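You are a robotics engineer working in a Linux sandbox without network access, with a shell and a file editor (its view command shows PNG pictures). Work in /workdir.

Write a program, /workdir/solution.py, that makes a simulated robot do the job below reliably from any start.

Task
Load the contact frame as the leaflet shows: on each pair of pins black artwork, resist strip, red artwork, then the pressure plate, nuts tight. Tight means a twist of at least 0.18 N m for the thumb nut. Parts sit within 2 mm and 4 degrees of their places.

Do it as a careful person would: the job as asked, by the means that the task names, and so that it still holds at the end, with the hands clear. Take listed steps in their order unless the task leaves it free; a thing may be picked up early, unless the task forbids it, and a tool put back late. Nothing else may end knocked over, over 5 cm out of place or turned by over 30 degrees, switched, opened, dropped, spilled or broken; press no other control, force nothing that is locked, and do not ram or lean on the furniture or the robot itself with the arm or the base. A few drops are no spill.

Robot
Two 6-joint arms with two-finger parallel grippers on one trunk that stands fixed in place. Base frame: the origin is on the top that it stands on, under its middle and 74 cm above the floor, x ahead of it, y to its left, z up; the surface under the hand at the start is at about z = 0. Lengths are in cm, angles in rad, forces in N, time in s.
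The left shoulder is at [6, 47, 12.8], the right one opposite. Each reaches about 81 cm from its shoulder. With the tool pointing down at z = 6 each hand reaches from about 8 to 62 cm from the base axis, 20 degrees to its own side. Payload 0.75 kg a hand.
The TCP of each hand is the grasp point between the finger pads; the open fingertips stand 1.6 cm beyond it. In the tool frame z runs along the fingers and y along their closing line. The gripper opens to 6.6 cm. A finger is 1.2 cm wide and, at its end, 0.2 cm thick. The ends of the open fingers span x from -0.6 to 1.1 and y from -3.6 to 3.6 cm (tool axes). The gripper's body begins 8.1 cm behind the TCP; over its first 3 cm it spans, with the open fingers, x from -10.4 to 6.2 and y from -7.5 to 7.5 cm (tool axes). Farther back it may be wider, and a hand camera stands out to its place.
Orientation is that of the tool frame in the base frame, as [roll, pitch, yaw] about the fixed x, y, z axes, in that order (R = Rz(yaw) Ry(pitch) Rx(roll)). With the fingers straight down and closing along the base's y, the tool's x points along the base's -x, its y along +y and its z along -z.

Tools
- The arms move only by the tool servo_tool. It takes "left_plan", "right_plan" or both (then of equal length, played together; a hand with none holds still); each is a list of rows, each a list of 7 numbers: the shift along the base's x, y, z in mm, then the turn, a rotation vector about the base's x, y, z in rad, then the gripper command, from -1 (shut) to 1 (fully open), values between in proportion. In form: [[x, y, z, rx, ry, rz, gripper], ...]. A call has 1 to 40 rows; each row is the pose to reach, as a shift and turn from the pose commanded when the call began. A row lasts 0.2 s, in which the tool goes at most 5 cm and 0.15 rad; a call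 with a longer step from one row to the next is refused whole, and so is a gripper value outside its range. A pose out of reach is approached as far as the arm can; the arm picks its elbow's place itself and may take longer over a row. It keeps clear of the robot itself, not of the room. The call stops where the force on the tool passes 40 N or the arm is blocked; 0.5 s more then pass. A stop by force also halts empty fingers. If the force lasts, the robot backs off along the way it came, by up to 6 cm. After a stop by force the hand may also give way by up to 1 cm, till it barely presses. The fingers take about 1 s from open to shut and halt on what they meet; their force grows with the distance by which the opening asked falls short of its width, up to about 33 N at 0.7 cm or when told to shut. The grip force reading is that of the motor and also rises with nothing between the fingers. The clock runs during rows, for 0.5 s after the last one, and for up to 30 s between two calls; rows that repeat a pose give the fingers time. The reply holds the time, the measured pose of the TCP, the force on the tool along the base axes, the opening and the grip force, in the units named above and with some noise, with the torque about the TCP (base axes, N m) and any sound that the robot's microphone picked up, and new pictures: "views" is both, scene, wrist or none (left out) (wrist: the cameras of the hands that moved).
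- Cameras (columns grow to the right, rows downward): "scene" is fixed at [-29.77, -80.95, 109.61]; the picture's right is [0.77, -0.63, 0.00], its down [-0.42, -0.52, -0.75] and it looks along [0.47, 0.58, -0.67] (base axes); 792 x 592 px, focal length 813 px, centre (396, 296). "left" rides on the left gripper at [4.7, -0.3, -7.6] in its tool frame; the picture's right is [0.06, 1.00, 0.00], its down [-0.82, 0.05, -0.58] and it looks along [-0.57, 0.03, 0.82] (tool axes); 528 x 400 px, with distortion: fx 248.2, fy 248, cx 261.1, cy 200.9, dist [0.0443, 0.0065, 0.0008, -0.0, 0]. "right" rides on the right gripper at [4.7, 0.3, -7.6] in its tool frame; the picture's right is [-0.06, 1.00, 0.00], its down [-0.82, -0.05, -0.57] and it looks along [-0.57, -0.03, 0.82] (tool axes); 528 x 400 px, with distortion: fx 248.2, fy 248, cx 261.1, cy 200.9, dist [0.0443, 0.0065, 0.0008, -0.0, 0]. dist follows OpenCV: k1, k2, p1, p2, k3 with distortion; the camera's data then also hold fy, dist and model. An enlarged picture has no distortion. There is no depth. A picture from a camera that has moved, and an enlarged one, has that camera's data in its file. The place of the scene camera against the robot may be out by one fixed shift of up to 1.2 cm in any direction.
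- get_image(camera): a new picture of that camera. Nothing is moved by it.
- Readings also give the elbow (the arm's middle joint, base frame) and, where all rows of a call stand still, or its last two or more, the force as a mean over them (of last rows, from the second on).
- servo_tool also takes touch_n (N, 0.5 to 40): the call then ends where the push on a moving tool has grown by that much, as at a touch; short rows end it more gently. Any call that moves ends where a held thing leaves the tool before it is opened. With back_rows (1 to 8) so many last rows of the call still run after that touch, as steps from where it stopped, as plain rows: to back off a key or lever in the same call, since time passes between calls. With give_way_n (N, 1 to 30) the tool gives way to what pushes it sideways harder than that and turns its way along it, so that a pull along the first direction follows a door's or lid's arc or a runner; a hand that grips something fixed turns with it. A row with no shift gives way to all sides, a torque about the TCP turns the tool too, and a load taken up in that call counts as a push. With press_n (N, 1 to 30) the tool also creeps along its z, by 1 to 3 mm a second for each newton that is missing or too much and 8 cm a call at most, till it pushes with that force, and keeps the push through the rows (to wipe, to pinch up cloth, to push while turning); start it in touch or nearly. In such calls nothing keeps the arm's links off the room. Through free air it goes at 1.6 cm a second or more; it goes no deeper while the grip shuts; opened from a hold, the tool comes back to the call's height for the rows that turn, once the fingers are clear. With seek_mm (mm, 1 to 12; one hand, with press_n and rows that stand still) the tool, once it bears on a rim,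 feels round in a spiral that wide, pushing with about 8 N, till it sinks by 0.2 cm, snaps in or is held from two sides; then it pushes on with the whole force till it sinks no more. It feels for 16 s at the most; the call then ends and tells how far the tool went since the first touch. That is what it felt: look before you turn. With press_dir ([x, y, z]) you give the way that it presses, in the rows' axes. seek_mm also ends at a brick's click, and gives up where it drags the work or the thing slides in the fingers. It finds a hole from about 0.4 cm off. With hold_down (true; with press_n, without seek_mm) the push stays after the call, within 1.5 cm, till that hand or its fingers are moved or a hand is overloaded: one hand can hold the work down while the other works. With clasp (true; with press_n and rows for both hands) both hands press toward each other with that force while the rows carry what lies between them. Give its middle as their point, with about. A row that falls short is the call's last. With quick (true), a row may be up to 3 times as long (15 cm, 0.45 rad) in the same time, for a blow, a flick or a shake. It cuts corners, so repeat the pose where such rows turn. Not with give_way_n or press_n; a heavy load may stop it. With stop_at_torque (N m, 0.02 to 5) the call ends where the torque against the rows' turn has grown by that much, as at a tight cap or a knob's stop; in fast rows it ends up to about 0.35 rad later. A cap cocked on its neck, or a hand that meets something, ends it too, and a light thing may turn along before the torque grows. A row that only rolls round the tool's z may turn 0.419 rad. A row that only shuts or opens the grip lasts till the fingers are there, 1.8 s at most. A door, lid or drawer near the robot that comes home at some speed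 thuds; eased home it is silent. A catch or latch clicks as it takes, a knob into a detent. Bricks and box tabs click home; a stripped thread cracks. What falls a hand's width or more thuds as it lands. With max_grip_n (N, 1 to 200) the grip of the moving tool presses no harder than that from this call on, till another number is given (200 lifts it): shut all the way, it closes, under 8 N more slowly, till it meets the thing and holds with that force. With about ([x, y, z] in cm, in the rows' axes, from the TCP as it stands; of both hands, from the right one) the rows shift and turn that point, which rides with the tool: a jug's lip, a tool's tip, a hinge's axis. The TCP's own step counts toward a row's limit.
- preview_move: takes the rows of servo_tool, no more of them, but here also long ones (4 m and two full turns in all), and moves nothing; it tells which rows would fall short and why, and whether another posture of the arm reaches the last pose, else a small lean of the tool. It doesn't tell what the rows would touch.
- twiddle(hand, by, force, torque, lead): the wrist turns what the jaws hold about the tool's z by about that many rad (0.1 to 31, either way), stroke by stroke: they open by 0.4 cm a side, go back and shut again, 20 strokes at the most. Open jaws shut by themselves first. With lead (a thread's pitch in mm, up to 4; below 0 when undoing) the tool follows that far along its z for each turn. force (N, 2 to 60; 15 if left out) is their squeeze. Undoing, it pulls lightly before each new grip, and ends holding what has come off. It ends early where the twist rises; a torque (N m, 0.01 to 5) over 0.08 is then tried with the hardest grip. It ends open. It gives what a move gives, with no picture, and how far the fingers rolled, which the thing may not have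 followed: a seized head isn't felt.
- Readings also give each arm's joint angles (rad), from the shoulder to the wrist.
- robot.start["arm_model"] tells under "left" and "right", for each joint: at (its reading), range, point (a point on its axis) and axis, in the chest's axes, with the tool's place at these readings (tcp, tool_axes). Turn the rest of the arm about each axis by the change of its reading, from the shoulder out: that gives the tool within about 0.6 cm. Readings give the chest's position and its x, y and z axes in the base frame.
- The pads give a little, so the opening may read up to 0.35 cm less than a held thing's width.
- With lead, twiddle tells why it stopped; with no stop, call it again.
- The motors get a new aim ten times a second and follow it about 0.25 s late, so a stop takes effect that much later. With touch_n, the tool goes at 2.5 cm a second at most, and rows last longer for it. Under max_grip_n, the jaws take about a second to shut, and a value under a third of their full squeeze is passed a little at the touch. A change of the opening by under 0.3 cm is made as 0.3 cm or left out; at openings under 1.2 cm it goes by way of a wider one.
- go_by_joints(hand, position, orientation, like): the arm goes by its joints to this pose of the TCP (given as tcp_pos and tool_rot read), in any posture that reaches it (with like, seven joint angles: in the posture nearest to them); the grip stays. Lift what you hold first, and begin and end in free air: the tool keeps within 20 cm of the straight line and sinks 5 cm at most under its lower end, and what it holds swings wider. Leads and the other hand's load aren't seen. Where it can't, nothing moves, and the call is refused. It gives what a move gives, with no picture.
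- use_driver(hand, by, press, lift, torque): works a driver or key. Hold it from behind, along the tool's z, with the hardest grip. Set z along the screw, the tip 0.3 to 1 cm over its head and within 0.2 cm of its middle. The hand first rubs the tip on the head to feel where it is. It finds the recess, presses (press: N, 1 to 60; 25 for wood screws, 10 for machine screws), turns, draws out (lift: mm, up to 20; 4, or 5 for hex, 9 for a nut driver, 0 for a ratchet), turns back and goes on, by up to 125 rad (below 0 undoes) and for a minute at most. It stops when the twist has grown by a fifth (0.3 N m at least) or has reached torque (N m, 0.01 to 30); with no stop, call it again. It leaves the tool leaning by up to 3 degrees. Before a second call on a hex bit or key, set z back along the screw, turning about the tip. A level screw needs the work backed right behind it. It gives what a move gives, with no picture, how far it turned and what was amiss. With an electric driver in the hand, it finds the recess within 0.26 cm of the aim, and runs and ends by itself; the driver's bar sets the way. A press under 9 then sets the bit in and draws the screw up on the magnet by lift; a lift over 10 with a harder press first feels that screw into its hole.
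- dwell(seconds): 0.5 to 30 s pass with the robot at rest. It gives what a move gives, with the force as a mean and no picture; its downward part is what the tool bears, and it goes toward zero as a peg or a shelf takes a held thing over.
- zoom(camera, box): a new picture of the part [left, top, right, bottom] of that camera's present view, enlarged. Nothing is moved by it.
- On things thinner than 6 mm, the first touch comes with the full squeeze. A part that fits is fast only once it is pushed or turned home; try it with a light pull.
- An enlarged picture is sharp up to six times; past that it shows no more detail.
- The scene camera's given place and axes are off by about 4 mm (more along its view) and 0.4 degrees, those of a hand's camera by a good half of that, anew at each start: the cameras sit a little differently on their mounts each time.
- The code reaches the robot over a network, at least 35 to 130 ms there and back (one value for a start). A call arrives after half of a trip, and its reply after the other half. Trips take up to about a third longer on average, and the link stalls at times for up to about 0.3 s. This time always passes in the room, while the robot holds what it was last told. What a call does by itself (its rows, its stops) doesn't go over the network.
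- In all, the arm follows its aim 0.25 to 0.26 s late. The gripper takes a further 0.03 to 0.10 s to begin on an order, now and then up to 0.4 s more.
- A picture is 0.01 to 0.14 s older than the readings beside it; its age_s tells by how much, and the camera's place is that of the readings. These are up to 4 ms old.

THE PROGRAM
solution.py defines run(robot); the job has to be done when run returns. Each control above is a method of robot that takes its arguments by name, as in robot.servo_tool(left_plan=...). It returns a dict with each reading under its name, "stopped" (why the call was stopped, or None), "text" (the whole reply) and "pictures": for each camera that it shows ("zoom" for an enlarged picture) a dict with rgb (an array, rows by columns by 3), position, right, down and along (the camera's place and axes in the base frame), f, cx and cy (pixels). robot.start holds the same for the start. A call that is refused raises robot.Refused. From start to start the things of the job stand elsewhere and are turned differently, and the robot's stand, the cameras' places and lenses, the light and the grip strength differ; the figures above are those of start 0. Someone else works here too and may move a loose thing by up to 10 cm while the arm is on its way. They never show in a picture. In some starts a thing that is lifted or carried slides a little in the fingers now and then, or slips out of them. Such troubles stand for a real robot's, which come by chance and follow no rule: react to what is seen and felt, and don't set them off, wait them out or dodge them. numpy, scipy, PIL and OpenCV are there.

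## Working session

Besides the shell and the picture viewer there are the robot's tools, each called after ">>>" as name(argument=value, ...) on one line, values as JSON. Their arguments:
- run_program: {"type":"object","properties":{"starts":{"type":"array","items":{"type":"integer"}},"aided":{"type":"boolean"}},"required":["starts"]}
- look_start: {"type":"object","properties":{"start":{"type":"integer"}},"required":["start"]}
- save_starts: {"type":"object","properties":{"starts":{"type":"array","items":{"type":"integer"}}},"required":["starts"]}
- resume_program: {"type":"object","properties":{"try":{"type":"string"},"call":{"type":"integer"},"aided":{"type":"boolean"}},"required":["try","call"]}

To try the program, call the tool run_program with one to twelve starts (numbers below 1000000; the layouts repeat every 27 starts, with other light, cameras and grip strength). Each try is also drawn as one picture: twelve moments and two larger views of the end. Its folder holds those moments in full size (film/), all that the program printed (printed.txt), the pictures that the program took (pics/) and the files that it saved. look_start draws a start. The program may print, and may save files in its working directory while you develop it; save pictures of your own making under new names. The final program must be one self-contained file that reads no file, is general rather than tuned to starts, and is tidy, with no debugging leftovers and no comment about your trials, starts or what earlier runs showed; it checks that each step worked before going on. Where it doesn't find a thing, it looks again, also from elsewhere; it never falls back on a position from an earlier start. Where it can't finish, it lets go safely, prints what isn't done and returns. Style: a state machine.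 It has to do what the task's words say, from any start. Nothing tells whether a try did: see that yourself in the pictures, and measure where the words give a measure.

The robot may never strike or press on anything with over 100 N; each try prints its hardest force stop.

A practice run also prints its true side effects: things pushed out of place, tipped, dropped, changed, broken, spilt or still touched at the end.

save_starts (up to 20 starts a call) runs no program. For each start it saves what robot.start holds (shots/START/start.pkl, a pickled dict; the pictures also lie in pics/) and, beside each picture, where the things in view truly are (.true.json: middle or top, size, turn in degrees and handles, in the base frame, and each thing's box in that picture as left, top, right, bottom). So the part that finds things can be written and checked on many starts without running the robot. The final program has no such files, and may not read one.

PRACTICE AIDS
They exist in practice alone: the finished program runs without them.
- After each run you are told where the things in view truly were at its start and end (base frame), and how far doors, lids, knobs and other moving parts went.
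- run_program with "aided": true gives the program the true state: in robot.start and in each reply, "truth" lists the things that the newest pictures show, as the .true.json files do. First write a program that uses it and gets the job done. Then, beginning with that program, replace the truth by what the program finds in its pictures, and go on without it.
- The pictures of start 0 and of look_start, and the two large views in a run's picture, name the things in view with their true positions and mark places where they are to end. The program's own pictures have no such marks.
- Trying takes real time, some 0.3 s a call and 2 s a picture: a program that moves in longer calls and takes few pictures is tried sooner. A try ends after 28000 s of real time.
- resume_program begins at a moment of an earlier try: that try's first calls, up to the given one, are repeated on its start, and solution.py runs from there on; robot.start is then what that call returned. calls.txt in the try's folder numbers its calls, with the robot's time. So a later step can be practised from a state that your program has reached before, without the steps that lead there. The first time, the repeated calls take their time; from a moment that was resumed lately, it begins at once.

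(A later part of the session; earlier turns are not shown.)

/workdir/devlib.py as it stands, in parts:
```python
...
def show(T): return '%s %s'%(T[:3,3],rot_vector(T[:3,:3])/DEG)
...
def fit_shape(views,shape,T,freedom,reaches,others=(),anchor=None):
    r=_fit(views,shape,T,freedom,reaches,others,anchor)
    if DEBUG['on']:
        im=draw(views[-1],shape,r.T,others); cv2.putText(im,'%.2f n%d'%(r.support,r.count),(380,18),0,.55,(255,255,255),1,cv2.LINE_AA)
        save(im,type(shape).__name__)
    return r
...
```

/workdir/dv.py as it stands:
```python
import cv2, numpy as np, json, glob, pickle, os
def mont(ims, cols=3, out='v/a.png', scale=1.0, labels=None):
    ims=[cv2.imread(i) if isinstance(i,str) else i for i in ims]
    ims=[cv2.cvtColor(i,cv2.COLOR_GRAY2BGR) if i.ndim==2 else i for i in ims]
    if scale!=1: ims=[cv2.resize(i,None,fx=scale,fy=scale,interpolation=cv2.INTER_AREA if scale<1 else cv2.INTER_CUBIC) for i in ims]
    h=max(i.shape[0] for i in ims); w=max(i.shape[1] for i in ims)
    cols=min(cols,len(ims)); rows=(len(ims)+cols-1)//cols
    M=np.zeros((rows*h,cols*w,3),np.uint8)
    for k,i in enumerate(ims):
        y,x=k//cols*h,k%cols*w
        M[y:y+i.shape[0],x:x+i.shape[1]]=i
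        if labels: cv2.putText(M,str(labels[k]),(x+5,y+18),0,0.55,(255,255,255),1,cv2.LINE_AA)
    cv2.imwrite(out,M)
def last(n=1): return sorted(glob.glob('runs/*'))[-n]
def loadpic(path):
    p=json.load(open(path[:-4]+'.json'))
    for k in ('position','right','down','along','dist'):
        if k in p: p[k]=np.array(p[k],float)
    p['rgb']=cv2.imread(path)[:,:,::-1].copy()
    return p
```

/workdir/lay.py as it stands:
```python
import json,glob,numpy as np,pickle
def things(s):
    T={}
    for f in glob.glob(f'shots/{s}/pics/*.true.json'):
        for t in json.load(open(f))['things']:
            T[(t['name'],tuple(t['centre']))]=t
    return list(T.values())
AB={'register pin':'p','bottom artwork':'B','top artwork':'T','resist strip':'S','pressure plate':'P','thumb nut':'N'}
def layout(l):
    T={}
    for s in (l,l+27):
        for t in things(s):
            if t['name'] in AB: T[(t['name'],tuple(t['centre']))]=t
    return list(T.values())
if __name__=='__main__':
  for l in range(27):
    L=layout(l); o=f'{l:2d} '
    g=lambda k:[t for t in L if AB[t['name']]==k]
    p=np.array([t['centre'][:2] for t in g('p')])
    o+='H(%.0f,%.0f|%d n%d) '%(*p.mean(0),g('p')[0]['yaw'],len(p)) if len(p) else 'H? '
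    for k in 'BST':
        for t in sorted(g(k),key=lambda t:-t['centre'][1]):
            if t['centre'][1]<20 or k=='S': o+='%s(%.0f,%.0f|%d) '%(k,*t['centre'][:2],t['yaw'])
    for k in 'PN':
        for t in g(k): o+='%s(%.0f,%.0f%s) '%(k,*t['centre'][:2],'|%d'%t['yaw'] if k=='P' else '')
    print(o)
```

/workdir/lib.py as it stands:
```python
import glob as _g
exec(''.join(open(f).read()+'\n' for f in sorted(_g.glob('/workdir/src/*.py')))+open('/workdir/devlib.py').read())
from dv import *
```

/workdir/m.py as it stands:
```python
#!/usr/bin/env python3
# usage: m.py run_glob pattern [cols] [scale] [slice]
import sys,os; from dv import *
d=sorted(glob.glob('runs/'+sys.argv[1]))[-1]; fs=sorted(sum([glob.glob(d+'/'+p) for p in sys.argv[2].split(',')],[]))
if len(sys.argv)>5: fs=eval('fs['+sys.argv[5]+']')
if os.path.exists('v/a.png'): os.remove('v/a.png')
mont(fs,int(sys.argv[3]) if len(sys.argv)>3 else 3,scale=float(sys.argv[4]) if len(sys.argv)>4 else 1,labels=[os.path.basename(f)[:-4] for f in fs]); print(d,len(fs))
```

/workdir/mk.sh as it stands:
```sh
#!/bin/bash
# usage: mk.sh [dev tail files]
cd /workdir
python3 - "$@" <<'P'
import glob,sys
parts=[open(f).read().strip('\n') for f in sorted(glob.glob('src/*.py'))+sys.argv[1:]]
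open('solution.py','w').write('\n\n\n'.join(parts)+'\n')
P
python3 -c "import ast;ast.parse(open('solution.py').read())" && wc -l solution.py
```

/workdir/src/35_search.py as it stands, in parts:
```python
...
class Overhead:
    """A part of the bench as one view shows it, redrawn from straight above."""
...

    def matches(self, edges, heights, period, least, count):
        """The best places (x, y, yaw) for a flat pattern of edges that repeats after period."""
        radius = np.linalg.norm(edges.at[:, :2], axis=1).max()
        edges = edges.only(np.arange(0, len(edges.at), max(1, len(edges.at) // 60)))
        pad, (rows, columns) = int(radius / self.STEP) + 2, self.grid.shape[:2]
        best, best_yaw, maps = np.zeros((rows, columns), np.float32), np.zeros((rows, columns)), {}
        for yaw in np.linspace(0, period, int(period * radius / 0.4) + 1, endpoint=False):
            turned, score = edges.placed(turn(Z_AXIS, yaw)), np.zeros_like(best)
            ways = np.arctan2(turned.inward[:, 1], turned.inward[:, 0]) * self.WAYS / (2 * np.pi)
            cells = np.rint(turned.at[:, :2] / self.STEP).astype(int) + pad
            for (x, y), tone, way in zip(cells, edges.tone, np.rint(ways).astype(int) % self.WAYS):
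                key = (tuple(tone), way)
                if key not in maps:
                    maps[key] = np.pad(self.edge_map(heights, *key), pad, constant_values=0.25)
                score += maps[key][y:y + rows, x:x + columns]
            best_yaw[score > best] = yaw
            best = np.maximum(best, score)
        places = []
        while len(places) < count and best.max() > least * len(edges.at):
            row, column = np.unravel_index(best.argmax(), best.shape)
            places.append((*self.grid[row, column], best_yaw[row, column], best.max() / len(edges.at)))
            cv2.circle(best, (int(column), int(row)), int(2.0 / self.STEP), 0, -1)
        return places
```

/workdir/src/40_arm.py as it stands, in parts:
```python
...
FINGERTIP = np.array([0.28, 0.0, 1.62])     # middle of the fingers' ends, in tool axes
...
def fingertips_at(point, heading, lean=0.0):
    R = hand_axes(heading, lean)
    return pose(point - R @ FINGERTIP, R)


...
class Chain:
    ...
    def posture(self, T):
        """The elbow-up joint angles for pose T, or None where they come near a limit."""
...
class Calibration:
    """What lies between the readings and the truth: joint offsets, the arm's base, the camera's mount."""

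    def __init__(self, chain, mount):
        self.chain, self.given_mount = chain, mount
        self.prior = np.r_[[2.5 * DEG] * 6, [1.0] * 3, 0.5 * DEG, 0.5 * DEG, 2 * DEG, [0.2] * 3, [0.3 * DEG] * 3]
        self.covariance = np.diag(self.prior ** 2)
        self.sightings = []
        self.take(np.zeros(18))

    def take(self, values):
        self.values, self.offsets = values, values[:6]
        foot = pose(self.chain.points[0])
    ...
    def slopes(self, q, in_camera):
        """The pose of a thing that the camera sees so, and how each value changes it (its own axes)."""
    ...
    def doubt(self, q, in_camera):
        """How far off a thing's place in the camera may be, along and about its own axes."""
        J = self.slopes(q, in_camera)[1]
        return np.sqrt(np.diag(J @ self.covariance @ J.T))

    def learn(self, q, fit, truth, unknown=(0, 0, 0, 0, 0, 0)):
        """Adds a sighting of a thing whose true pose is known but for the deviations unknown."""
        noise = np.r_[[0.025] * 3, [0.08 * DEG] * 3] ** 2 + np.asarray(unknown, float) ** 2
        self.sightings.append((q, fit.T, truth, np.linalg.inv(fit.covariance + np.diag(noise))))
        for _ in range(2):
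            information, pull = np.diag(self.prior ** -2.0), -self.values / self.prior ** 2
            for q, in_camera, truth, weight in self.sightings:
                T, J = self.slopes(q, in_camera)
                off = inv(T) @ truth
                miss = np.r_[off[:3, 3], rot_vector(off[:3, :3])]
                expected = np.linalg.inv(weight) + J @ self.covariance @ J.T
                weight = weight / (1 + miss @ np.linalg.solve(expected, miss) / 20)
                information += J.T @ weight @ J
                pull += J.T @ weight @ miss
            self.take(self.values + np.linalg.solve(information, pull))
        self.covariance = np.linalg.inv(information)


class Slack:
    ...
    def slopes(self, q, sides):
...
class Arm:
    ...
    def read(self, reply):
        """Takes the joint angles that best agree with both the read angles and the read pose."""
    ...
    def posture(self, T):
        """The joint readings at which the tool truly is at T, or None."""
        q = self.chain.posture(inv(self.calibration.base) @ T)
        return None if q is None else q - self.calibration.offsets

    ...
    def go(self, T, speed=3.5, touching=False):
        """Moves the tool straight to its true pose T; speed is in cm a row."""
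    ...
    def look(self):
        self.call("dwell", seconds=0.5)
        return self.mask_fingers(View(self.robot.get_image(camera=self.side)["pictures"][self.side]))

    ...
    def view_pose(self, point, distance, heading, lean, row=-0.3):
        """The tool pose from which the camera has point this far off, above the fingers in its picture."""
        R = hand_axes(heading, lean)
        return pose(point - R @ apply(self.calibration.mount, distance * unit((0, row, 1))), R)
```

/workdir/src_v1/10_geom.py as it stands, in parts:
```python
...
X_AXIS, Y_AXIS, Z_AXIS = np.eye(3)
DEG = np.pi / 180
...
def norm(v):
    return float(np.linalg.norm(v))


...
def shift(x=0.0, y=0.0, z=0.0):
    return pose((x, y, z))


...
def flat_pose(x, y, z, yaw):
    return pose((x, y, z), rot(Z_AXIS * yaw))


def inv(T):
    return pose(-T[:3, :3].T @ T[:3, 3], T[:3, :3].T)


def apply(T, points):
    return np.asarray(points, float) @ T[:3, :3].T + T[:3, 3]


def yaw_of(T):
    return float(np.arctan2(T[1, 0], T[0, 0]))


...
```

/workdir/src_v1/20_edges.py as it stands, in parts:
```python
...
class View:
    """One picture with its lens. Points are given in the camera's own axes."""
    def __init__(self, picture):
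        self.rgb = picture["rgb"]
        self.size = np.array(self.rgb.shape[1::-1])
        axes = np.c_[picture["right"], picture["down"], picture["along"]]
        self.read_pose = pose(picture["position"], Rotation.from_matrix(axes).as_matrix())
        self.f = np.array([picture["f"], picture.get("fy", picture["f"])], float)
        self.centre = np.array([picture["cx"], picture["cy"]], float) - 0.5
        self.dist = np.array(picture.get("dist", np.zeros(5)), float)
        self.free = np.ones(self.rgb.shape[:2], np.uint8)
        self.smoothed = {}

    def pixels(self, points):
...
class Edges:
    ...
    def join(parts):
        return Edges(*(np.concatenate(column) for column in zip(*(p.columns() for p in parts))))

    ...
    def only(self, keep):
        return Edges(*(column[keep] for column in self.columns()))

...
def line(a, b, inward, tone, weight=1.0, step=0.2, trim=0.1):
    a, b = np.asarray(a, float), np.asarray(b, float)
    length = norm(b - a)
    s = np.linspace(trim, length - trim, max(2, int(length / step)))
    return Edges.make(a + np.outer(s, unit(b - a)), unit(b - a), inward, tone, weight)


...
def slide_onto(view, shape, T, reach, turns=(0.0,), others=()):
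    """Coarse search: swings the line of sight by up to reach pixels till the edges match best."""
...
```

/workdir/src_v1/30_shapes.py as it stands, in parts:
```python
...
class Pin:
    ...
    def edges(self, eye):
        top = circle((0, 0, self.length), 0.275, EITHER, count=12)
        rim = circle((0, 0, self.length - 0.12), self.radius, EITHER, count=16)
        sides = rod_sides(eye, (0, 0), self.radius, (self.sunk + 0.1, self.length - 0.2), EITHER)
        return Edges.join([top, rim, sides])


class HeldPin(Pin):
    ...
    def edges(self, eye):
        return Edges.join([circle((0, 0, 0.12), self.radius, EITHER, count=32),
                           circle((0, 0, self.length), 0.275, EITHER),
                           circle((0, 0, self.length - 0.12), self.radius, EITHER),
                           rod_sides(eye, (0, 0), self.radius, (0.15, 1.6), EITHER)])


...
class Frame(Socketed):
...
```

```bash
cd /workdir; python3 - <<'E'
import json,glob
from lay import things
for s in range(40):
    print(s,[(t['centre'],t['size'],t['yaw'],t['tilt']) for t in things(s) if t['name']=='leaflet'])
    if s>8: break
import collections
print(collections.Counter(t['name'] for s in range(40) for t in things(s)))
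E
cat > s2.py <<'E'
from lib import *
import sys
ims=[]
for s in eval(sys.argv[1]):
    st=pickle.load(open(f'shots/{s}/start.pkl','rb')); v=View(st['pictures']['scene'])
    O=Overhead(v,v.read_pose,(30,-22),(80,60))
    px=v.pixels(apply(inv(v.read_pose),np.insert(O.grid,2,0,axis=2))).astype(np.float32)
    im=cv2.remap(v.rgb[:,:,::-1],px,None,cv2.INTER_LINEAR)[::-1].copy()
    for x in range(30,80,10): cv2.line(im,(int((x-30)*5),0),(int((x-30)*5),410),(255,255,0) if x==50 else (90,90,0),1)
    for y in range(-20,60,20): cv2.line(im,(0,int((60-y)*5)),(250,int((60-y)*5)),(255,255,0) if y==40 else (90,90,0),1)
    ims.append(im)
mont(ims,7,labels=eval(sys.argv[1]))
E
python3 s2.py '[0,1,2,3,4,5,6,7,8,10,11,14,15,16,18,20,21,22,23,24,26]'
```

```text
0 [([59.9, -51.0, 13.3], [42.0, 19.3, 26.5], -90.0, 0)]
1 [([59.9, -51.0, 13.3], [42.0, 19.3, 26.5], -90.0, 0)]
2 [([59.9, -51.0, 13.3], [42.0, 19.3, 26.5], -90.0, 0)]
3 [([59.9, -51.0, 13.3], [42.0, 19.3, 26.5], -90.0, 0)]
4 [([59.9, -51.0, 13.3], [42.0, 19.3, 26.5], -90.0, 0)]
5 []
6 [([59.9, -51.0, 13.3], [42.0, 19.3, 26.5], -90.0, 0)]
7 [([59.9, -51.0, 13.3], [42.0, 19.3, 26.5], -90.0, 0)]
8 []
9 [([59.9, -51.0, 13.3], [42.0, 19.3, 26.5], -90.0, 0)]
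Counter({'register pin': 156, 'bottom artwork': 80, 'resist strip': 80, 'top artwork': 80, 'thumb nut': 80, 'spacer sleeve': 58, 'pressure plate': 40, 'leaflet': 29, 'artwork rest': 14, 'contact frame base': 10, 'thick washer': 9, 'star nut': 2, 'bellows cup': 1, 'register pin holder': 1})
```

View /workdir/v/a.png

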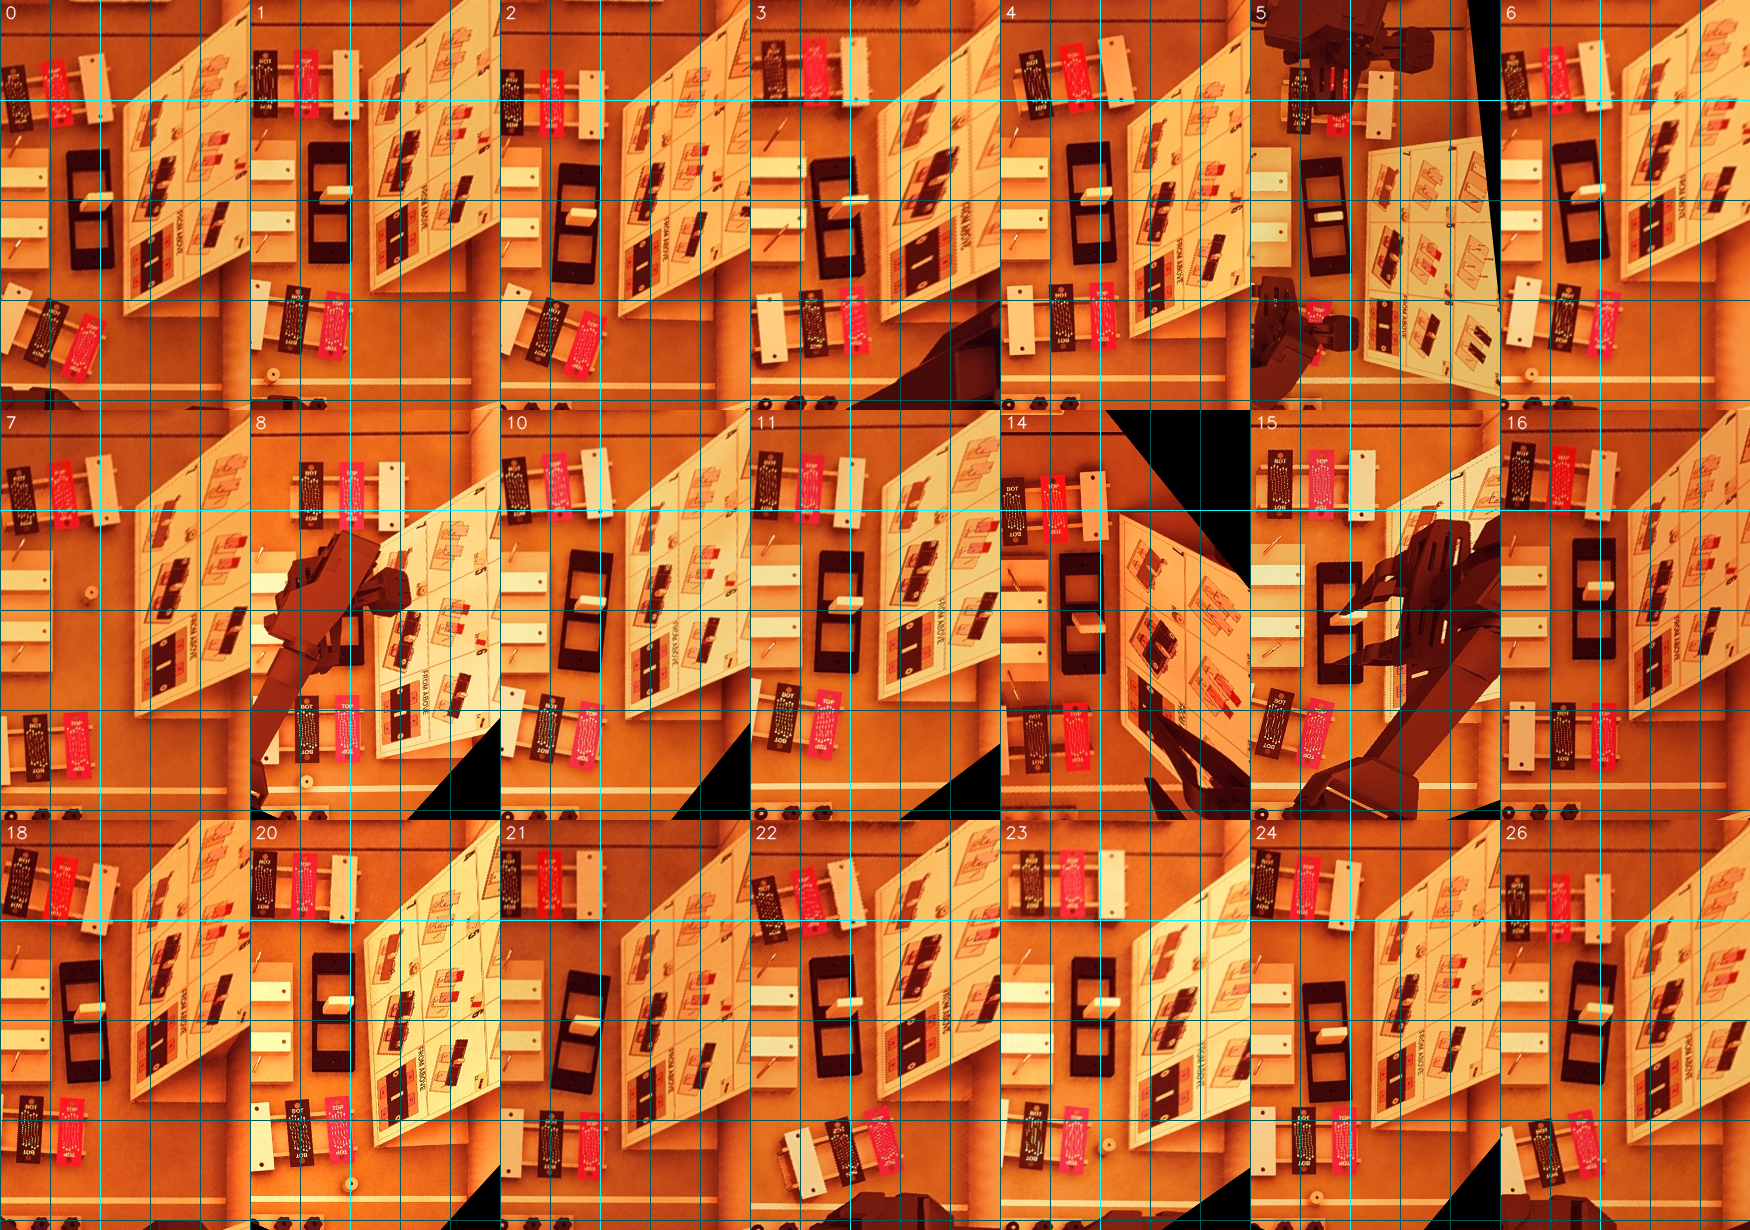

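```bash
cd /workdir; python3 - <<'E'
import re
s=open('src/35_search.py').read()
s=s.replace('''    def matches(self, edges, heights, period, least, count):
        """The best places (x, y, yaw) for a flat pattern of edges that repeats after period."""
        radius''','''    def matches(self, edges, heights, swing, least, count):
        """The best places (x, y, yaw) for a flat pattern of edges, turned by up to swing either way."""
        radius''').replace("np.linspace(0, period, int(period * radius / 0.4) + 1, endpoint=False)","np.linspace(-swing, swing, int(swing * radius / 0.2) + 1)")
open('src/35_search.py','w').write(s)
s=open('src/40_arm.py').read()
s=s.replace("[1.0] * 3, 0.5 * DEG, 0.5 * DEG, 2 * DEG,","2.0, 2.0, 1.0, 0.5 * DEG, 0.5 * DEG, 2 * DEG,")
s=s.replace('''    def learn(self, q, fit, truth, unknown=(0, 0, 0, 0, 0, 0)):
        """Adds a sighting of a thing whose true pose is known but for the deviations unknown."""
        noise = np.r_[[0.025] * 3, [0.08 * DEG] * 3] ** 2 + np.asarray(unknown, float) ** 2
        self.sightings.append((q, fit.T, truth, np.linalg.inv(fit.covariance + np.diag(noise))))
''','''    def gain(self, q, in_camera):
        """How much a sighting of a thing at that pose in the camera would teach."""
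        J = self.slopes(q, in_camera)[1] / (self.NOISE * norm(in_camera[:3, 3]) / 15)[:, None]
        return np.linalg.slogdet(np.eye(6) + J @ self.covariance @ J.T)[1]

    def learn(self, q, fit, truth):
        """Adds a sighting of a thing whose true pose is known."""
        self.sightings.append((q, fit.T, truth, np.linalg.inv(fit.covariance + np.diag(self.NOISE ** 2))))
''').replace('''the camera's mount."""

    def __init__(self, chain, mount):''','''the camera's mount."""
    NOISE = np.r_[[0.025] * 3, [0.08 * DEG] * 3]

    def __init__(self, chain, mount):''')
open('src/40_arm.py','w').write(s)
E
cat > e16.py <<'E'
TRAVEL=9.0
def travel(arm,T):
    low=lambda T:apply(T,FINGERTIP)[2]
    up=lambda T:shift(z=max(0,TRAVEL-low(T)))@T
    if low(arm.tool)<TRAVEL-1.5: arm.go(up(arm.tool))
    if low(T)<TRAVEL-1.5: arm.go(up(T))
    arm.go(T)
def run(robot):
    DEBUG['on']=False
    A=[Arm(robot,s) for s in('left','right')]
    for a in A: a.go(fingertips_at(np.r_[a.chain.shoulder[:2]+(26,0),22],0))
    v=View(robot.get_image(camera='scene')['pictures']['scene']); rec=[('scene',v.rgb,v.read_pose,v)]
    O=Overhead(v,v.read_pose,(0,-45),(66,45)); F=Frame(); e=F.edges(Z_AXIS*1000); e=e.only(np.abs(e.along[:,2])<.1)
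    x,y,yaw,sc=O.matches(e,(1.135,2.4),np.pi/2,.5,1)[0]
    r=fit_shape([v],F,inv(v.read_pose)@flat_pose(x,y,0,yaw),[1,1,1e-3,1e-4,1e-4,.1],[.8,.5,.3]); W=v.read_pose@r.T; W=flat_pose(*W[:2,3],0,yaw_of(W))
    print('frame',show(W),sc,r.support)
    for arm in A:
        c=W[:3,3]+(0,0,2); cand=[]
        for dist in (16,22,30,38):
            for head in range(-180,180,30):
                for lean in (-25,-8,10,28):
                    T=arm.view_pose(c,dist,head*DEG,lean*DEG); q=arm.posture(T); p=apply(T,FINGERTIP)
                    if q is not None and p[2]>7 and norm(p[:2])>18 and p[0]<c[0]+12 and q[2]>.7: cand.append((T,q,(dist,head,lean)))
        o=[]
        for k in range(10 if arm is A[0] else 6):
            g=[arm.calibration.gain(q,inv(T@arm.calibration.mount)@W)-(k==0)*10*(abs(d[0]-30)+abs(q[5])+abs(d[2]-10)/10) for T,q,d in cand]
            T,q,d=cand.pop(int(np.argmax(g)))
            try: travel(arm,T)
            except Trouble as t: print(t,d); continue
            v=arm.look(); T0=inv(arm.camera)@W; doubt=arm.calibration.doubt(arm.q,T0); T1=T0
            if doubt[:3].max()>0.25: T1=slide_onto(v,F,T0,int(np.clip(doubt[:3].max()*2.5*v.f[0]/T0[2,3],14,70)),np.radians([-8,-6,-4,-2,0,2,4,6,8]) if doubt[5]>1.5*DEG else [0])
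            r=fit_shape([v],F,T1,[2,2,2,.1,.1,.1],[0.8,0.5,0.3,0.15,0.1])
            o.append('%s s%.2f e%.2f'%(d,r.support,norm((inv(T0)@r.T)[:3,3])))
            if r.support>.6: arm.calibration.learn(arm.q,r,W)
        print(len(cand),' '.join(o)); print(' mount sd',np.sqrt(np.diag(arm.calibration.covariance))[12:15]*10,'res',np.array([norm(arm.calibration.slopes(q,I)[0][:3,3]-t[:3,3])*10 for q,I,t,w in arm.calibration.sightings]))
        if arm is A[0]:
            for a in range(0,360,60):
                p=c+22*np.array([np.cos(a*DEG),np.sin(a*DEG),0]); d=p[:2]-arm.chain.shoulder[:2]; cs=[]
                for dh in(0,45,-45,90,-90):
                  for lean in (20,5,-10,-25):
                    T=arm.view_pose(p,32,np.arctan2(d[1],d[0])+dh*DEG,lean*DEG); q=arm.posture(T); f=apply(T,FINGERTIP)
                    if q is not None and q[2]>.7 and norm(f[:2])>18 and f[0]<c[0]+14: cs.append((abs(dh)/45+abs(lean-20)/15,dh,lean,T))
                if not cs: print('no view',a); continue
                try: travel(arm,min(cs,key=lambda c:c[:3])[3])
                except Trouble as t: print(t,a); continue
                v=arm.look(); rec.append((a,v.rgb,arm.camera,v))
        travel(arm,fingertips_at(np.r_[arm.chain.shoulder[:2]+(26,0),22],0))
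    pickle.dump((W,[(a,C,{k:x for k,x in v.__dict__.items() if k!='smoothed'}) for a,_,C,v in rec]),open('survey.pkl','wb'))
E
./mk.sh devlib.py e16.py
```

```text
1102 solution.py
```

>>> run_program(starts=[5,7,9,14,20,22])

```text
start 5: the program ran to its end; ended at 119 s after 74 calls; force stops 0; side effects: none; picture: runs/039_start5/film.png
truly, at the start (base frame, cm): bottom artwork middle [40.6, 40.2, 1.6], turned -3.0 degrees; resist strip middle [56.6, 39.4, 1.5], turned -3.0 degrees; top artwork middle [48.6, 39.8, 1.6], turned -3.0 degrees; bottom artwork middle [35.4, -4.0, 1.6], turned -13.0 degrees; resist strip middle [27.6, -2.3, 1.5], turned -13.0 degrees; top artwork middle [43.2, -5.8, 1.6], turned -13.0 degrees; pressure plate middle [46.1, 17.1, 1.7], turned -85.0 degrees; thumb nut middle [19.1, -8.7, 0.8], turned -65.0 degrees; thumb nut middle [18.5, 17.3, 0.8], turned -60.0 degrees; artwork rest middle [35.4, -4.0, 0.7], turned -103.0 degrees; contact frame base middle [31.0, 19.0, 2.7], turned -90.0 degrees; thick washer middle [30.5, -22.0, 1.8], turned 90.0 degrees; thick washer middle [24.5, -22.0, 1.8], turned 90.0 degrees; star nut middle [36.5, -22.0, 1.5], turned -90.0 degrees; star nut middle [42.5, -22.0, 1.5], turned -90.0 degrees; bellows cup middle [30.5, -27.5, 2.0], turned -90.0 degrees
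truly, at the end (base frame, cm): bottom artwork middle [40.6, 40.2, 1.6], turned -3.0 degrees; resist strip middle [56.6, 39.4, 1.5], turned -3.0 degrees; top artwork middle [48.6, 39.8, 1.6], turned -3.0 degrees; bottom artwork middle [35.4, -4.0, 1.6], turned -13.0 degrees; resist strip middle [27.6, -2.3, 1.5], turned -13.0 degrees; top artwork middle [43.2, -5.8, 1.6], turned -13.0 degrees; pressure plate middle [46.1, 17.1, 1.7], turned -85.0 degrees; thumb nut middle [19.1, -8.7, 0.8], turned -65.0 degrees; thumb nut middle [18.5, 17.3, 0.8], turned -60.0 degrees; spacer sleeve middle [30.5, -33.0, 1.6], turned 90.0 degrees; spacer sleeve middle [36.5, -33.0, 1.6], turned 90.0 degrees; spacer sleeve middle [24.5, -33.0, 1.6], turned 90.0 degrees; spacer sleeve middle [42.5, -33.0, 1.6], turned 90.0 degrees; bellows cup middle [30.5, -27.5, 2.0], turned -90.0 degrees; bellows cup middle [36.5, -27.5, 2.0], turned -90.0 degrees; artwork rest middle [48.6, 39.8, 0.7], turned -93.0 degrees
frame [30.01 18.46  0.  ] [0.   0.   0.04] 0.9110368 0.9825335070991345
the left hand cannot reach [33.1 16.6 10.6] (16, 150, -25)
150 (30, -60, 10) s0.94 e1.22 (16, 120, 28) s0.94 e0.60 (16, 30, -25) s0.99 e0.30 (16, 0, 28) s0.93 e0.07 (16, -120, -25) s0.96 e0.02 (16, -150, 28) s0.97 e0.02 (16, -180, -25) s0.96 e0.03 (16, 0, -25) s0.98 e0.05 (16, 90, 28) s0.94 e0.03
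 mount sd [0.16 0.28 0.29] res [0.34 0.27 0.17 0.26 0.12 0.25 0.19 0.36 0.18]
the left hand was unable to get there 180
0 (30, 60, -25) s0.97 e1.36 (22, 90, -25) s0.96 e0.23 (22, 60, -25) s0.96 e0.08 (38, 90, -25) s0.96 e0.08 (38, 60, -25) s0.97 e0.13 (30, 90, -25) s0.95 e0.02
 mount sd [1.17 0.81 1.8 ] res [0.15 0.11 0.33 0.34 1.07 0.11]

start 7: the program crashed; ended at 113 s after 76 calls; force stops 0; side effects: none; picture: runs/039_start7/film.png
truly, at the start (base frame, cm): register pin middle [23.6, 50.7, 2.1], turned 87.0 degrees; register pin middle [23.4, 46.7, 2.1], turned 87.0 degrees; register pin middle [23.2, 42.7, 2.1], turned 87.0 degrees; register pin middle [23.0, 38.7, 2.1], turned 87.0 degrees; bottom artwork middle [32.6, 40.2, 1.6], turned 8.0 degrees; resist strip middle [48.4, 42.5, 1.5], turned 8.0 degrees; top artwork middle [40.5, 41.4, 1.6], turned 8.0 degrees; bottom artwork middle [35.6, -8.5, 1.6], turned 4.0 degrees; resist strip middle [27.6, -9.0, 1.5], turned 4.0 degrees; top artwork middle [43.6, -8.0, 1.6], turned 4.0 degrees; pressure plate middle [11.9, 24.1, 1.7], turned 81.0 degrees; thumb nut middle [46.3, 22.3, 0.8], turned -134.0 degrees; thumb nut middle [20.1, 0.4, 0.8], turned -176.0 degrees; leaflet middle [59.9, -51.0, 13.3], turned -90.0 degrees; spacer sleeve middle [42.5, -33.0, 1.6], turned 90.0 degrees; spacer sleeve middle [36.5, -33.0, 1.6], turned 90.0 degrees
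truly, at the end (base frame, cm): register pin middle [23.6, 50.7, 2.1], turned 87.0 degrees; register pin middle [23.4, 46.7, 2.1], turned 87.0 degrees; register pin middle [23.2, 42.7, 2.1], turned 87.0 degrees; register pin middle [23.0, 38.7, 2.1], turned 87.0 degrees; bottom artwork middle [32.6, 40.2, 1.6], turned 8.0 degrees; resist strip middle [48.4, 42.5, 1.5], turned 8.0 degrees; top artwork middle [40.5, 41.4, 1.6], turned 8.0 degrees; bottom artwork middle [35.6, -8.5, 1.6], turned 4.0 degrees; resist strip middle [27.6, -9.0, 1.5], turned 4.0 degrees; top artwork middle [43.6, -8.0, 1.6], turned 4.0 degrees; pressure plate middle [11.9, 24.1, 1.7], turned 81.0 degrees; thumb nut middle [46.3, 22.3, 0.8], turned -134.0 degrees; thumb nut middle [20.1, 0.4, 0.8], turned -176.0 degrees; register pin holder middle [23.3, 44.7, 0.7], turned -93.0 degrees; artwork rest middle [40.5, 41.4, 0.7], turned -82.0 degrees; contact frame base middle [31.0, 19.0, 2.7], turned -90.0 degrees
frame [31.82 18.69  0.  ] [ 0.   0.  -0.2] 0.9039678 0.9826944828176218
151 (30, -60, 10) s0.93 e1.94 (16, 120, 28) s0.96 e0.99 (16, 30, -25) s0.99 e0.24 (16, 0, 28) s0.95 e0.10 (16, -120, -25) s0.95 e0.06 (16, -150, 28) s0.98 e0.02 (16, -180, -25) s0.96 e0.04 (16, 0, -25) s0.97 e0.02 (16, 60, 28) s0.98 e0.01 (16, -120, 28) s0.95 e0.02
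 mount sd [0.16 0.29 0.27] res [0.29 0.22 0.3  0.28 0.13 0.17 0.28 0.15 0.05 0.18]
the left hand was unable to get there 180
Traceback (most recent call last):
  File "solution.py", line 1081, in run
    T,q,d=cand.pop(int(np.argmax(g)))
                       ~~~~~~~~~^^^
ValueError: attempt to get argmax of an empty sequence

start 9: the program crashed; ended at 3 s after 3 calls; force stops 0; side effects: none; picture: runs/039_start9/film.png
truly, at the start (base frame, cm): register pin middle [25.0, 50.9, 2.1], turned 77.0 degrees; register pin middle [24.1, 47.0, 2.1], turned 77.0 degrees; register pin middle [23.2, 43.1, 2.1], turned 77.0 degrees; register pin middle [22.3, 39.2, 2.1], turned 77.0 degrees; bottom artwork middle [34.3, 44.6, 1.6], turned 5.0 degrees; resist strip middle [50.3, 45.9, 1.5], turned 5.0 degrees; top artwork middle [42.3, 45.2, 1.6], turned 5.0 degrees; bottom artwork middle [45.5, -7.5, 1.6], turned -10.0 degrees; resist strip middle [37.7, -6.1, 1.5], turned -10.0 degrees; top artwork middle [53.4, -8.9, 1.6], turned -10.0 degrees; pressure plate middle [47.8, 19.6, 1.7], turned -90.0 degrees; thumb nut middle [13.8, 15.2, 0.8], turned 44.0 degrees; thumb nut middle [24.5, -0.1, 0.8], turned -151.0 degrees; leaflet middle [59.9, -51.0, 13.3], turned -90.0 degrees; spacer sleeve middle [42.5, -33.0, 1.6], turned 90.0 degrees; spacer sleeve middle [36.5, -33.0, 1.6], turned 90.0 degrees
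truly, at the end (base frame, cm): register pin middle [25.0, 50.9, 2.1], turned 77.0 degrees; register pin middle [24.1, 47.0, 2.1], turned 77.0 degrees; register pin middle [23.2, 43.1, 2.1], turned 77.0 degrees; register pin middle [22.3, 39.2, 2.1], turned 77.0 degrees; bottom artwork middle [34.3, 44.6, 1.6], turned 5.0 degrees; resist strip middle [50.3, 45.9, 1.5], turned 5.0 degrees; top artwork middle [42.3, 45.2, 1.6], turned 5.0 degrees; bottom artwork middle [45.5, -7.5, 1.6], turned -10.0 degrees; resist strip middle [37.7, -6.1, 1.5], turned -10.0 degrees; top artwork middle [53.4, -8.9, 1.6], turned -10.0 degrees; pressure plate middle [47.8, 19.6, 1.7], turned -90.0 degrees; thumb nut middle [13.8, 15.2, 0.8], turned 44.0 degrees; register pin holder middle [23.6, 45.0, 0.7], turned -103.0 degrees; artwork rest middle [42.3, 45.2, 0.7], turned -85.0 degrees; spacer sleeve middle [30.5, -33.0, 1.6], turned 90.0 degrees; spacer sleeve middle [36.5, -33.0, 1.6], turned 90.0 degrees
frame [ 32.98 -27.69   0.  ] [ -0.    -0.   -90.44] 0.53467494 0.26632543305307277
Traceback (most recent call last):
  File "solution.py", line 1081, in run
    T,q,d=cand.pop(int(np.argmax(g)))
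                       ~~~~~~~~~^^^
ValueError: attempt to get argmax of an empty sequence

start 14: the program crashed; ended at 129 s after 76 calls; force stops 0; side effects: none; picture: runs/039_start14/film.png
truly, at the start (base frame, cm): register pin middle [19.3, 42.5, 2.1], turned 61.0 degrees; register pin middle [17.4, 39.0, 2.1], turned 61.0 degrees; register pin middle [15.4, 35.5, 2.1], turned 61.0 degrees; register pin middle [13.5, 32.0, 2.1], turned 61.0 degrees; bottom artwork middle [31.8, 40.9, 1.6], turned 3.0 degrees; resist strip middle [47.8, 41.9, 1.5], turned 3.0 degrees; top artwork middle [39.8, 41.4, 1.6], turned 3.0 degrees; bottom artwork middle [36.3, -3.6, 1.6], turned 3.0 degrees; resist strip middle [28.3, -4.1, 1.5], turned 3.0 degrees; top artwork middle [44.3, -3.2, 1.6], turned 3.0 degrees; pressure plate middle [46.2, 19.6, 1.7], turned -89.0 degrees; thumb nut middle [6.5, 10.9, 0.8], turned 31.0 degrees; thumb nut middle [25.4, -14.4, 0.8], turned 97.0 degrees; artwork rest middle [36.3, -3.6, 0.7], turned -87.0 degrees; contact frame base middle [31.0, 19.0, 2.7], turned -90.0 degrees; thick washer middle [30.5, -22.0, 1.8], turned 90.0 degrees
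truly, at the end (base frame, cm): register pin middle [19.3, 42.5, 2.1], turned 61.0 degrees; register pin middle [17.4, 39.0, 2.1], turned 61.0 degrees; register pin middle [15.4, 35.5, 2.1], turned 61.0 degrees; register pin middle [13.5, 32.0, 2.1], turned 61.0 degrees; bottom artwork middle [31.8, 40.9, 1.6], turned 3.0 degrees; resist strip middle [47.8, 41.9, 1.5], turned 3.0 degrees; top artwork middle [39.8, 41.4, 1.6], turned 3.0 degrees; bottom artwork middle [36.3, -3.6, 1.6], turned 3.0 degrees; resist strip middle [28.3, -4.1, 1.5], turned 3.0 degrees; top artwork middle [44.3, -3.2, 1.6], turned 3.0 degrees; pressure plate middle [46.2, 19.6, 1.7], turned -89.0 degrees; thumb nut middle [6.5, 10.9, 0.8], turned 31.0 degrees; thumb nut middle [25.4, -14.4, 0.8], turned 97.0 degrees; artwork rest middle [39.8, 41.4, 0.7], turned -87.0 degrees; register pin holder middle [16.4, 37.2, 0.7], turned -119.0 degrees; artwork rest middle [36.3, -3.6, 0.7], turned -87.0 degrees
frame [31.01 18.99  0.  ] [0.   0.   0.12] 0.92823225 0.9310348372776096
151 (30, -60, 10) s0.96 e2.00 (16, 120, 28) s0.95 e0.53 (16, 0, -25) s0.94 e0.17 (16, -180, -25) s0.97 e0.15 (16, -150, 28) s0.98 e0.01 (16, -90, -25) s0.95 e0.05 (16, 30, 28) s0.98 e0.03 (16, 90, -25) s0.97 e0.04 (16, 60, 28) s0.98 e0.01 (16, -180, 28) s0.94 e0.03
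 mount sd [0.15 0.27 0.26] res [0.39 0.11 0.14 0.15 0.18 0.44 0.17 0.26 0.07 0.23]
the left hand was unable to get there 180
Traceback (most recent call last):
  File "solution.py", line 1081, in run
    T,q,d=cand.pop(int(np.argmax(g)))
                       ~~~~~~~~~^^^
ValueError: attempt to get argmax of an empty sequence

start 20: the program ran to its end; ended at 133 s after 80 calls; force stops 0; side effects: none; picture: runs/039_start20/film.png
truly, at the start (base frame, cm): register pin middle [25.8, 48.1, 2.1], turned 90.0 degrees; register pin middle [25.8, 44.1, 2.1], turned 90.0 degrees; register pin middle [25.8, 40.1, 2.1], turned 90.0 degrees; register pin middle [25.8, 36.1, 2.1], turned 90.0 degrees; bottom artwork middle [33.0, 46.0, 1.6], turned -3.0 degrees; resist strip middle [49.0, 45.2, 1.5], turned -3.0 degrees; top artwork middle [41.0, 45.6, 1.6], turned -3.0 degrees; bottom artwork middle [39.9, -3.7, 1.6], turned 5.0 degrees; resist strip middle [31.9, -4.3, 1.5], turned 5.0 degrees; top artwork middle [47.9, -3.0, 1.6], turned 5.0 degrees; pressure plate middle [47.5, 21.5, 1.7], turned -90.0 degrees; thumb nut middle [50.3, -13.7, 0.8], turned -163.0 degrees; thumb nut middle [8.2, 9.1, 0.8], turned -83.0 degrees; leaflet middle [59.9, -51.0, 13.3], turned -90.0 degrees; spacer sleeve middle [42.5, -33.0, 1.6], turned 90.0 degrees; spacer sleeve middle [36.5, -33.0, 1.6], turned 90.0 degrees
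truly, at the end (base frame, cm): register pin middle [25.8, 48.1, 2.1], turned 90.0 degrees; register pin middle [25.8, 44.1, 2.1], turned 90.0 degrees; register pin middle [25.8, 40.1, 2.1], turned 90.0 degrees; register pin middle [25.8, 36.1, 2.1], turned 90.0 degrees; bottom artwork middle [33.0, 46.0, 1.6], turned -3.0 degrees; resist strip middle [49.0, 45.2, 1.5], turned -3.0 degrees; top artwork middle [41.0, 45.6, 1.6], turned -3.0 degrees; bottom artwork middle [39.9, -3.7, 1.6], turned 5.0 degrees; resist strip middle [31.9, -4.3, 1.5], turned 5.0 degrees; top artwork middle [47.9, -3.0, 1.6], turned 5.0 degrees; pressure plate middle [47.5, 21.5, 1.7], turned -90.0 degrees; thumb nut middle [50.3, -13.7, 0.8], turned -163.0 degrees; thumb nut middle [8.2, 9.1, 0.8], turned -83.0 degrees; register pin holder middle [25.8, 42.1, 0.7], turned -90.0 degrees; artwork rest middle [41.0, 45.6, 0.7], turned -93.0 degrees; spacer sleeve middle [30.5, -33.0, 1.6], turned 90.0 degrees
frame [30.17 18.56  0.  ] [0.   0.   0.03] 0.89786303 0.9223247255153006
150 (30, -60, 10) s0.94 e1.19 (16, 120, 28) s0.96 e0.92 (16, 0, -25) s0.96 e0.30 (16, -180, -25) s0.95 e0.12 (16, -150, 28) s0.97 e0.01 (16, -90, -25) s0.94 e0.03 (16, 30, 28) s0.96 e0.03 (16, 90, -25) s0.97 e0.04 (16, -180, 28) s0.93 e0.02 (16, 60, 28) s0.97 e0.02
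 mount sd [0.14 0.28 0.26] res [0.28 0.22 0.04 0.2  0.07 0.18 0.14 0.21 0.18 0.18]
the left hand was unable to get there 180
0 (30, 60, -25) s0.96 e1.52 (22, 90, -25) s0.96 e0.14 (38, 90, -25) s0.95 e0.14 (22, 60, -25) s0.95 e0.05 (30, 90, -25) s0.95 e0.04 (38, 60, -25) s0.97 e0.21
 mount sd [1.16 0.81 1.76] res [0.11 0.17 0.17 0.24 0.34 1.9 ]

start 22: the program ran to its end; ended at 130 s after 78 calls; force stops 0; side effects: none; picture: runs/039_start22/film.png
truly, at the start (base frame, cm): register pin middle [17.9, 41.0, 2.1], turned 70.0 degrees; register pin middle [16.6, 37.2, 2.1], turned 70.0 degrees; register pin middle [15.2, 33.5, 2.1], turned 70.0 degrees; register pin middle [13.8, 29.7, 2.1], turned 70.0 degrees; bottom artwork middle [32.8, 41.6, 1.6], turned 13.0 degrees; resist strip middle [48.4, 45.1, 1.5], turned 13.0 degrees; top artwork middle [40.6, 43.4, 1.6], turned 13.0 degrees; bottom artwork middle [47.9, -6.1, 1.6], turned 16.0 degrees; resist strip middle [40.3, -8.3, 1.5], turned 16.0 degrees; top artwork middle [55.6, -3.9, 1.6], turned 16.0 degrees; pressure plate middle [47.3, 22.0, 1.7], turned -85.0 degrees; thumb nut middle [21.7, -11.6, 0.8], turned 108.0 degrees; thumb nut middle [16.5, 23.8, 0.8], turned 128.0 degrees; leaflet middle [59.9, -51.0, 13.3], turned -90.0 degrees; spacer sleeve middle [42.5, -33.0, 1.6], turned 90.0 degrees; spacer sleeve middle [36.5, -33.0, 1.6], turned 90.0 degrees
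truly, at the end (base frame, cm): register pin middle [17.9, 41.0, 2.1], turned 70.0 degrees; register pin middle [16.6, 37.2, 2.1], turned 70.0 degrees; register pin middle [15.2, 33.5, 2.1], turned 70.0 degrees; register pin middle [13.8, 29.7, 2.1], turned 70.0 degrees; bottom artwork middle [32.8, 41.6, 1.6], turned 13.0 degrees; resist strip middle [48.4, 45.1, 1.5], turned 13.0 degrees; top artwork middle [40.6, 43.4, 1.6], turned 13.0 degrees; bottom artwork middle [47.9, -6.1, 1.6], turned 16.0 degrees; resist strip middle [40.3, -8.3, 1.5], turned 16.0 degrees; top artwork middle [55.6, -3.9, 1.6], turned 16.0 degrees; pressure plate middle [47.3, 22.0, 1.7], turned -85.0 degrees; thumb nut middle [21.7, -11.6, 0.8], turned 108.0 degrees; thumb nut middle [16.5, 23.8, 0.8], turned 128.0 degrees; artwork rest middle [40.6, 43.4, 0.7], turned -77.0 degrees; spacer sleeve middle [30.5, -33.0, 1.6], turned 90.0 degrees; spacer sleeve middle [36.5, -33.0, 1.6], turned 90.0 degrees
frame [30.44 17.32  0.  ] [ 0.   0.  -0.4] 0.88962203 0.9769060034755762
150 (30, -60, 10) s0.96 e1.80 (16, 120, 28) s0.95 e0.36 (16, 0, -25) s0.98 e0.09 (16, -180, -25) s0.97 e0.10 (16, -150, 28) s0.97 e0.03 (16, 30, 28) s0.97 e0.01 (16, 90, -25) s0.95 e0.03 (16, -90, -25) s0.96 e0.05 (16, -180, 28) s0.95 e0.04 (16, 30, -25) s0.99 e0.04
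 mount sd [0.15 0.28 0.27] res [0.15 0.06 0.25 0.24 0.17 0.14 0.23 0.35 0.35 0.26]
the left hand was unable to get there 180
the right hand was unable to get there (38, 60, -25)
0 (30, 60, -25) s0.51 e3.73 (22, 90, -25) s0.97 e2.65 (22, 60, -25) s0.97 e0.08 (38, 90, -25) s0.95 e0.09 (30, 90, -25) s0.98 e0.03
 mount sd [1.34 1.04 1.76] res [0.09 0.03 0.28 0.23]
```

```bash
cd /workdir; ls runs/039_start5 runs/039_start7; python3 m.py '039_start20' 'pics/*left.png' 3 1 '-5:'
```

```text
runs/039_start5:
calls.txt
film
film.png
pics
printed.txt
solution.py
survey.pkl

runs/039_start7:
calls.txt
film
film.png
pics
printed.txt
solution.py
runs/039_start20 5
```

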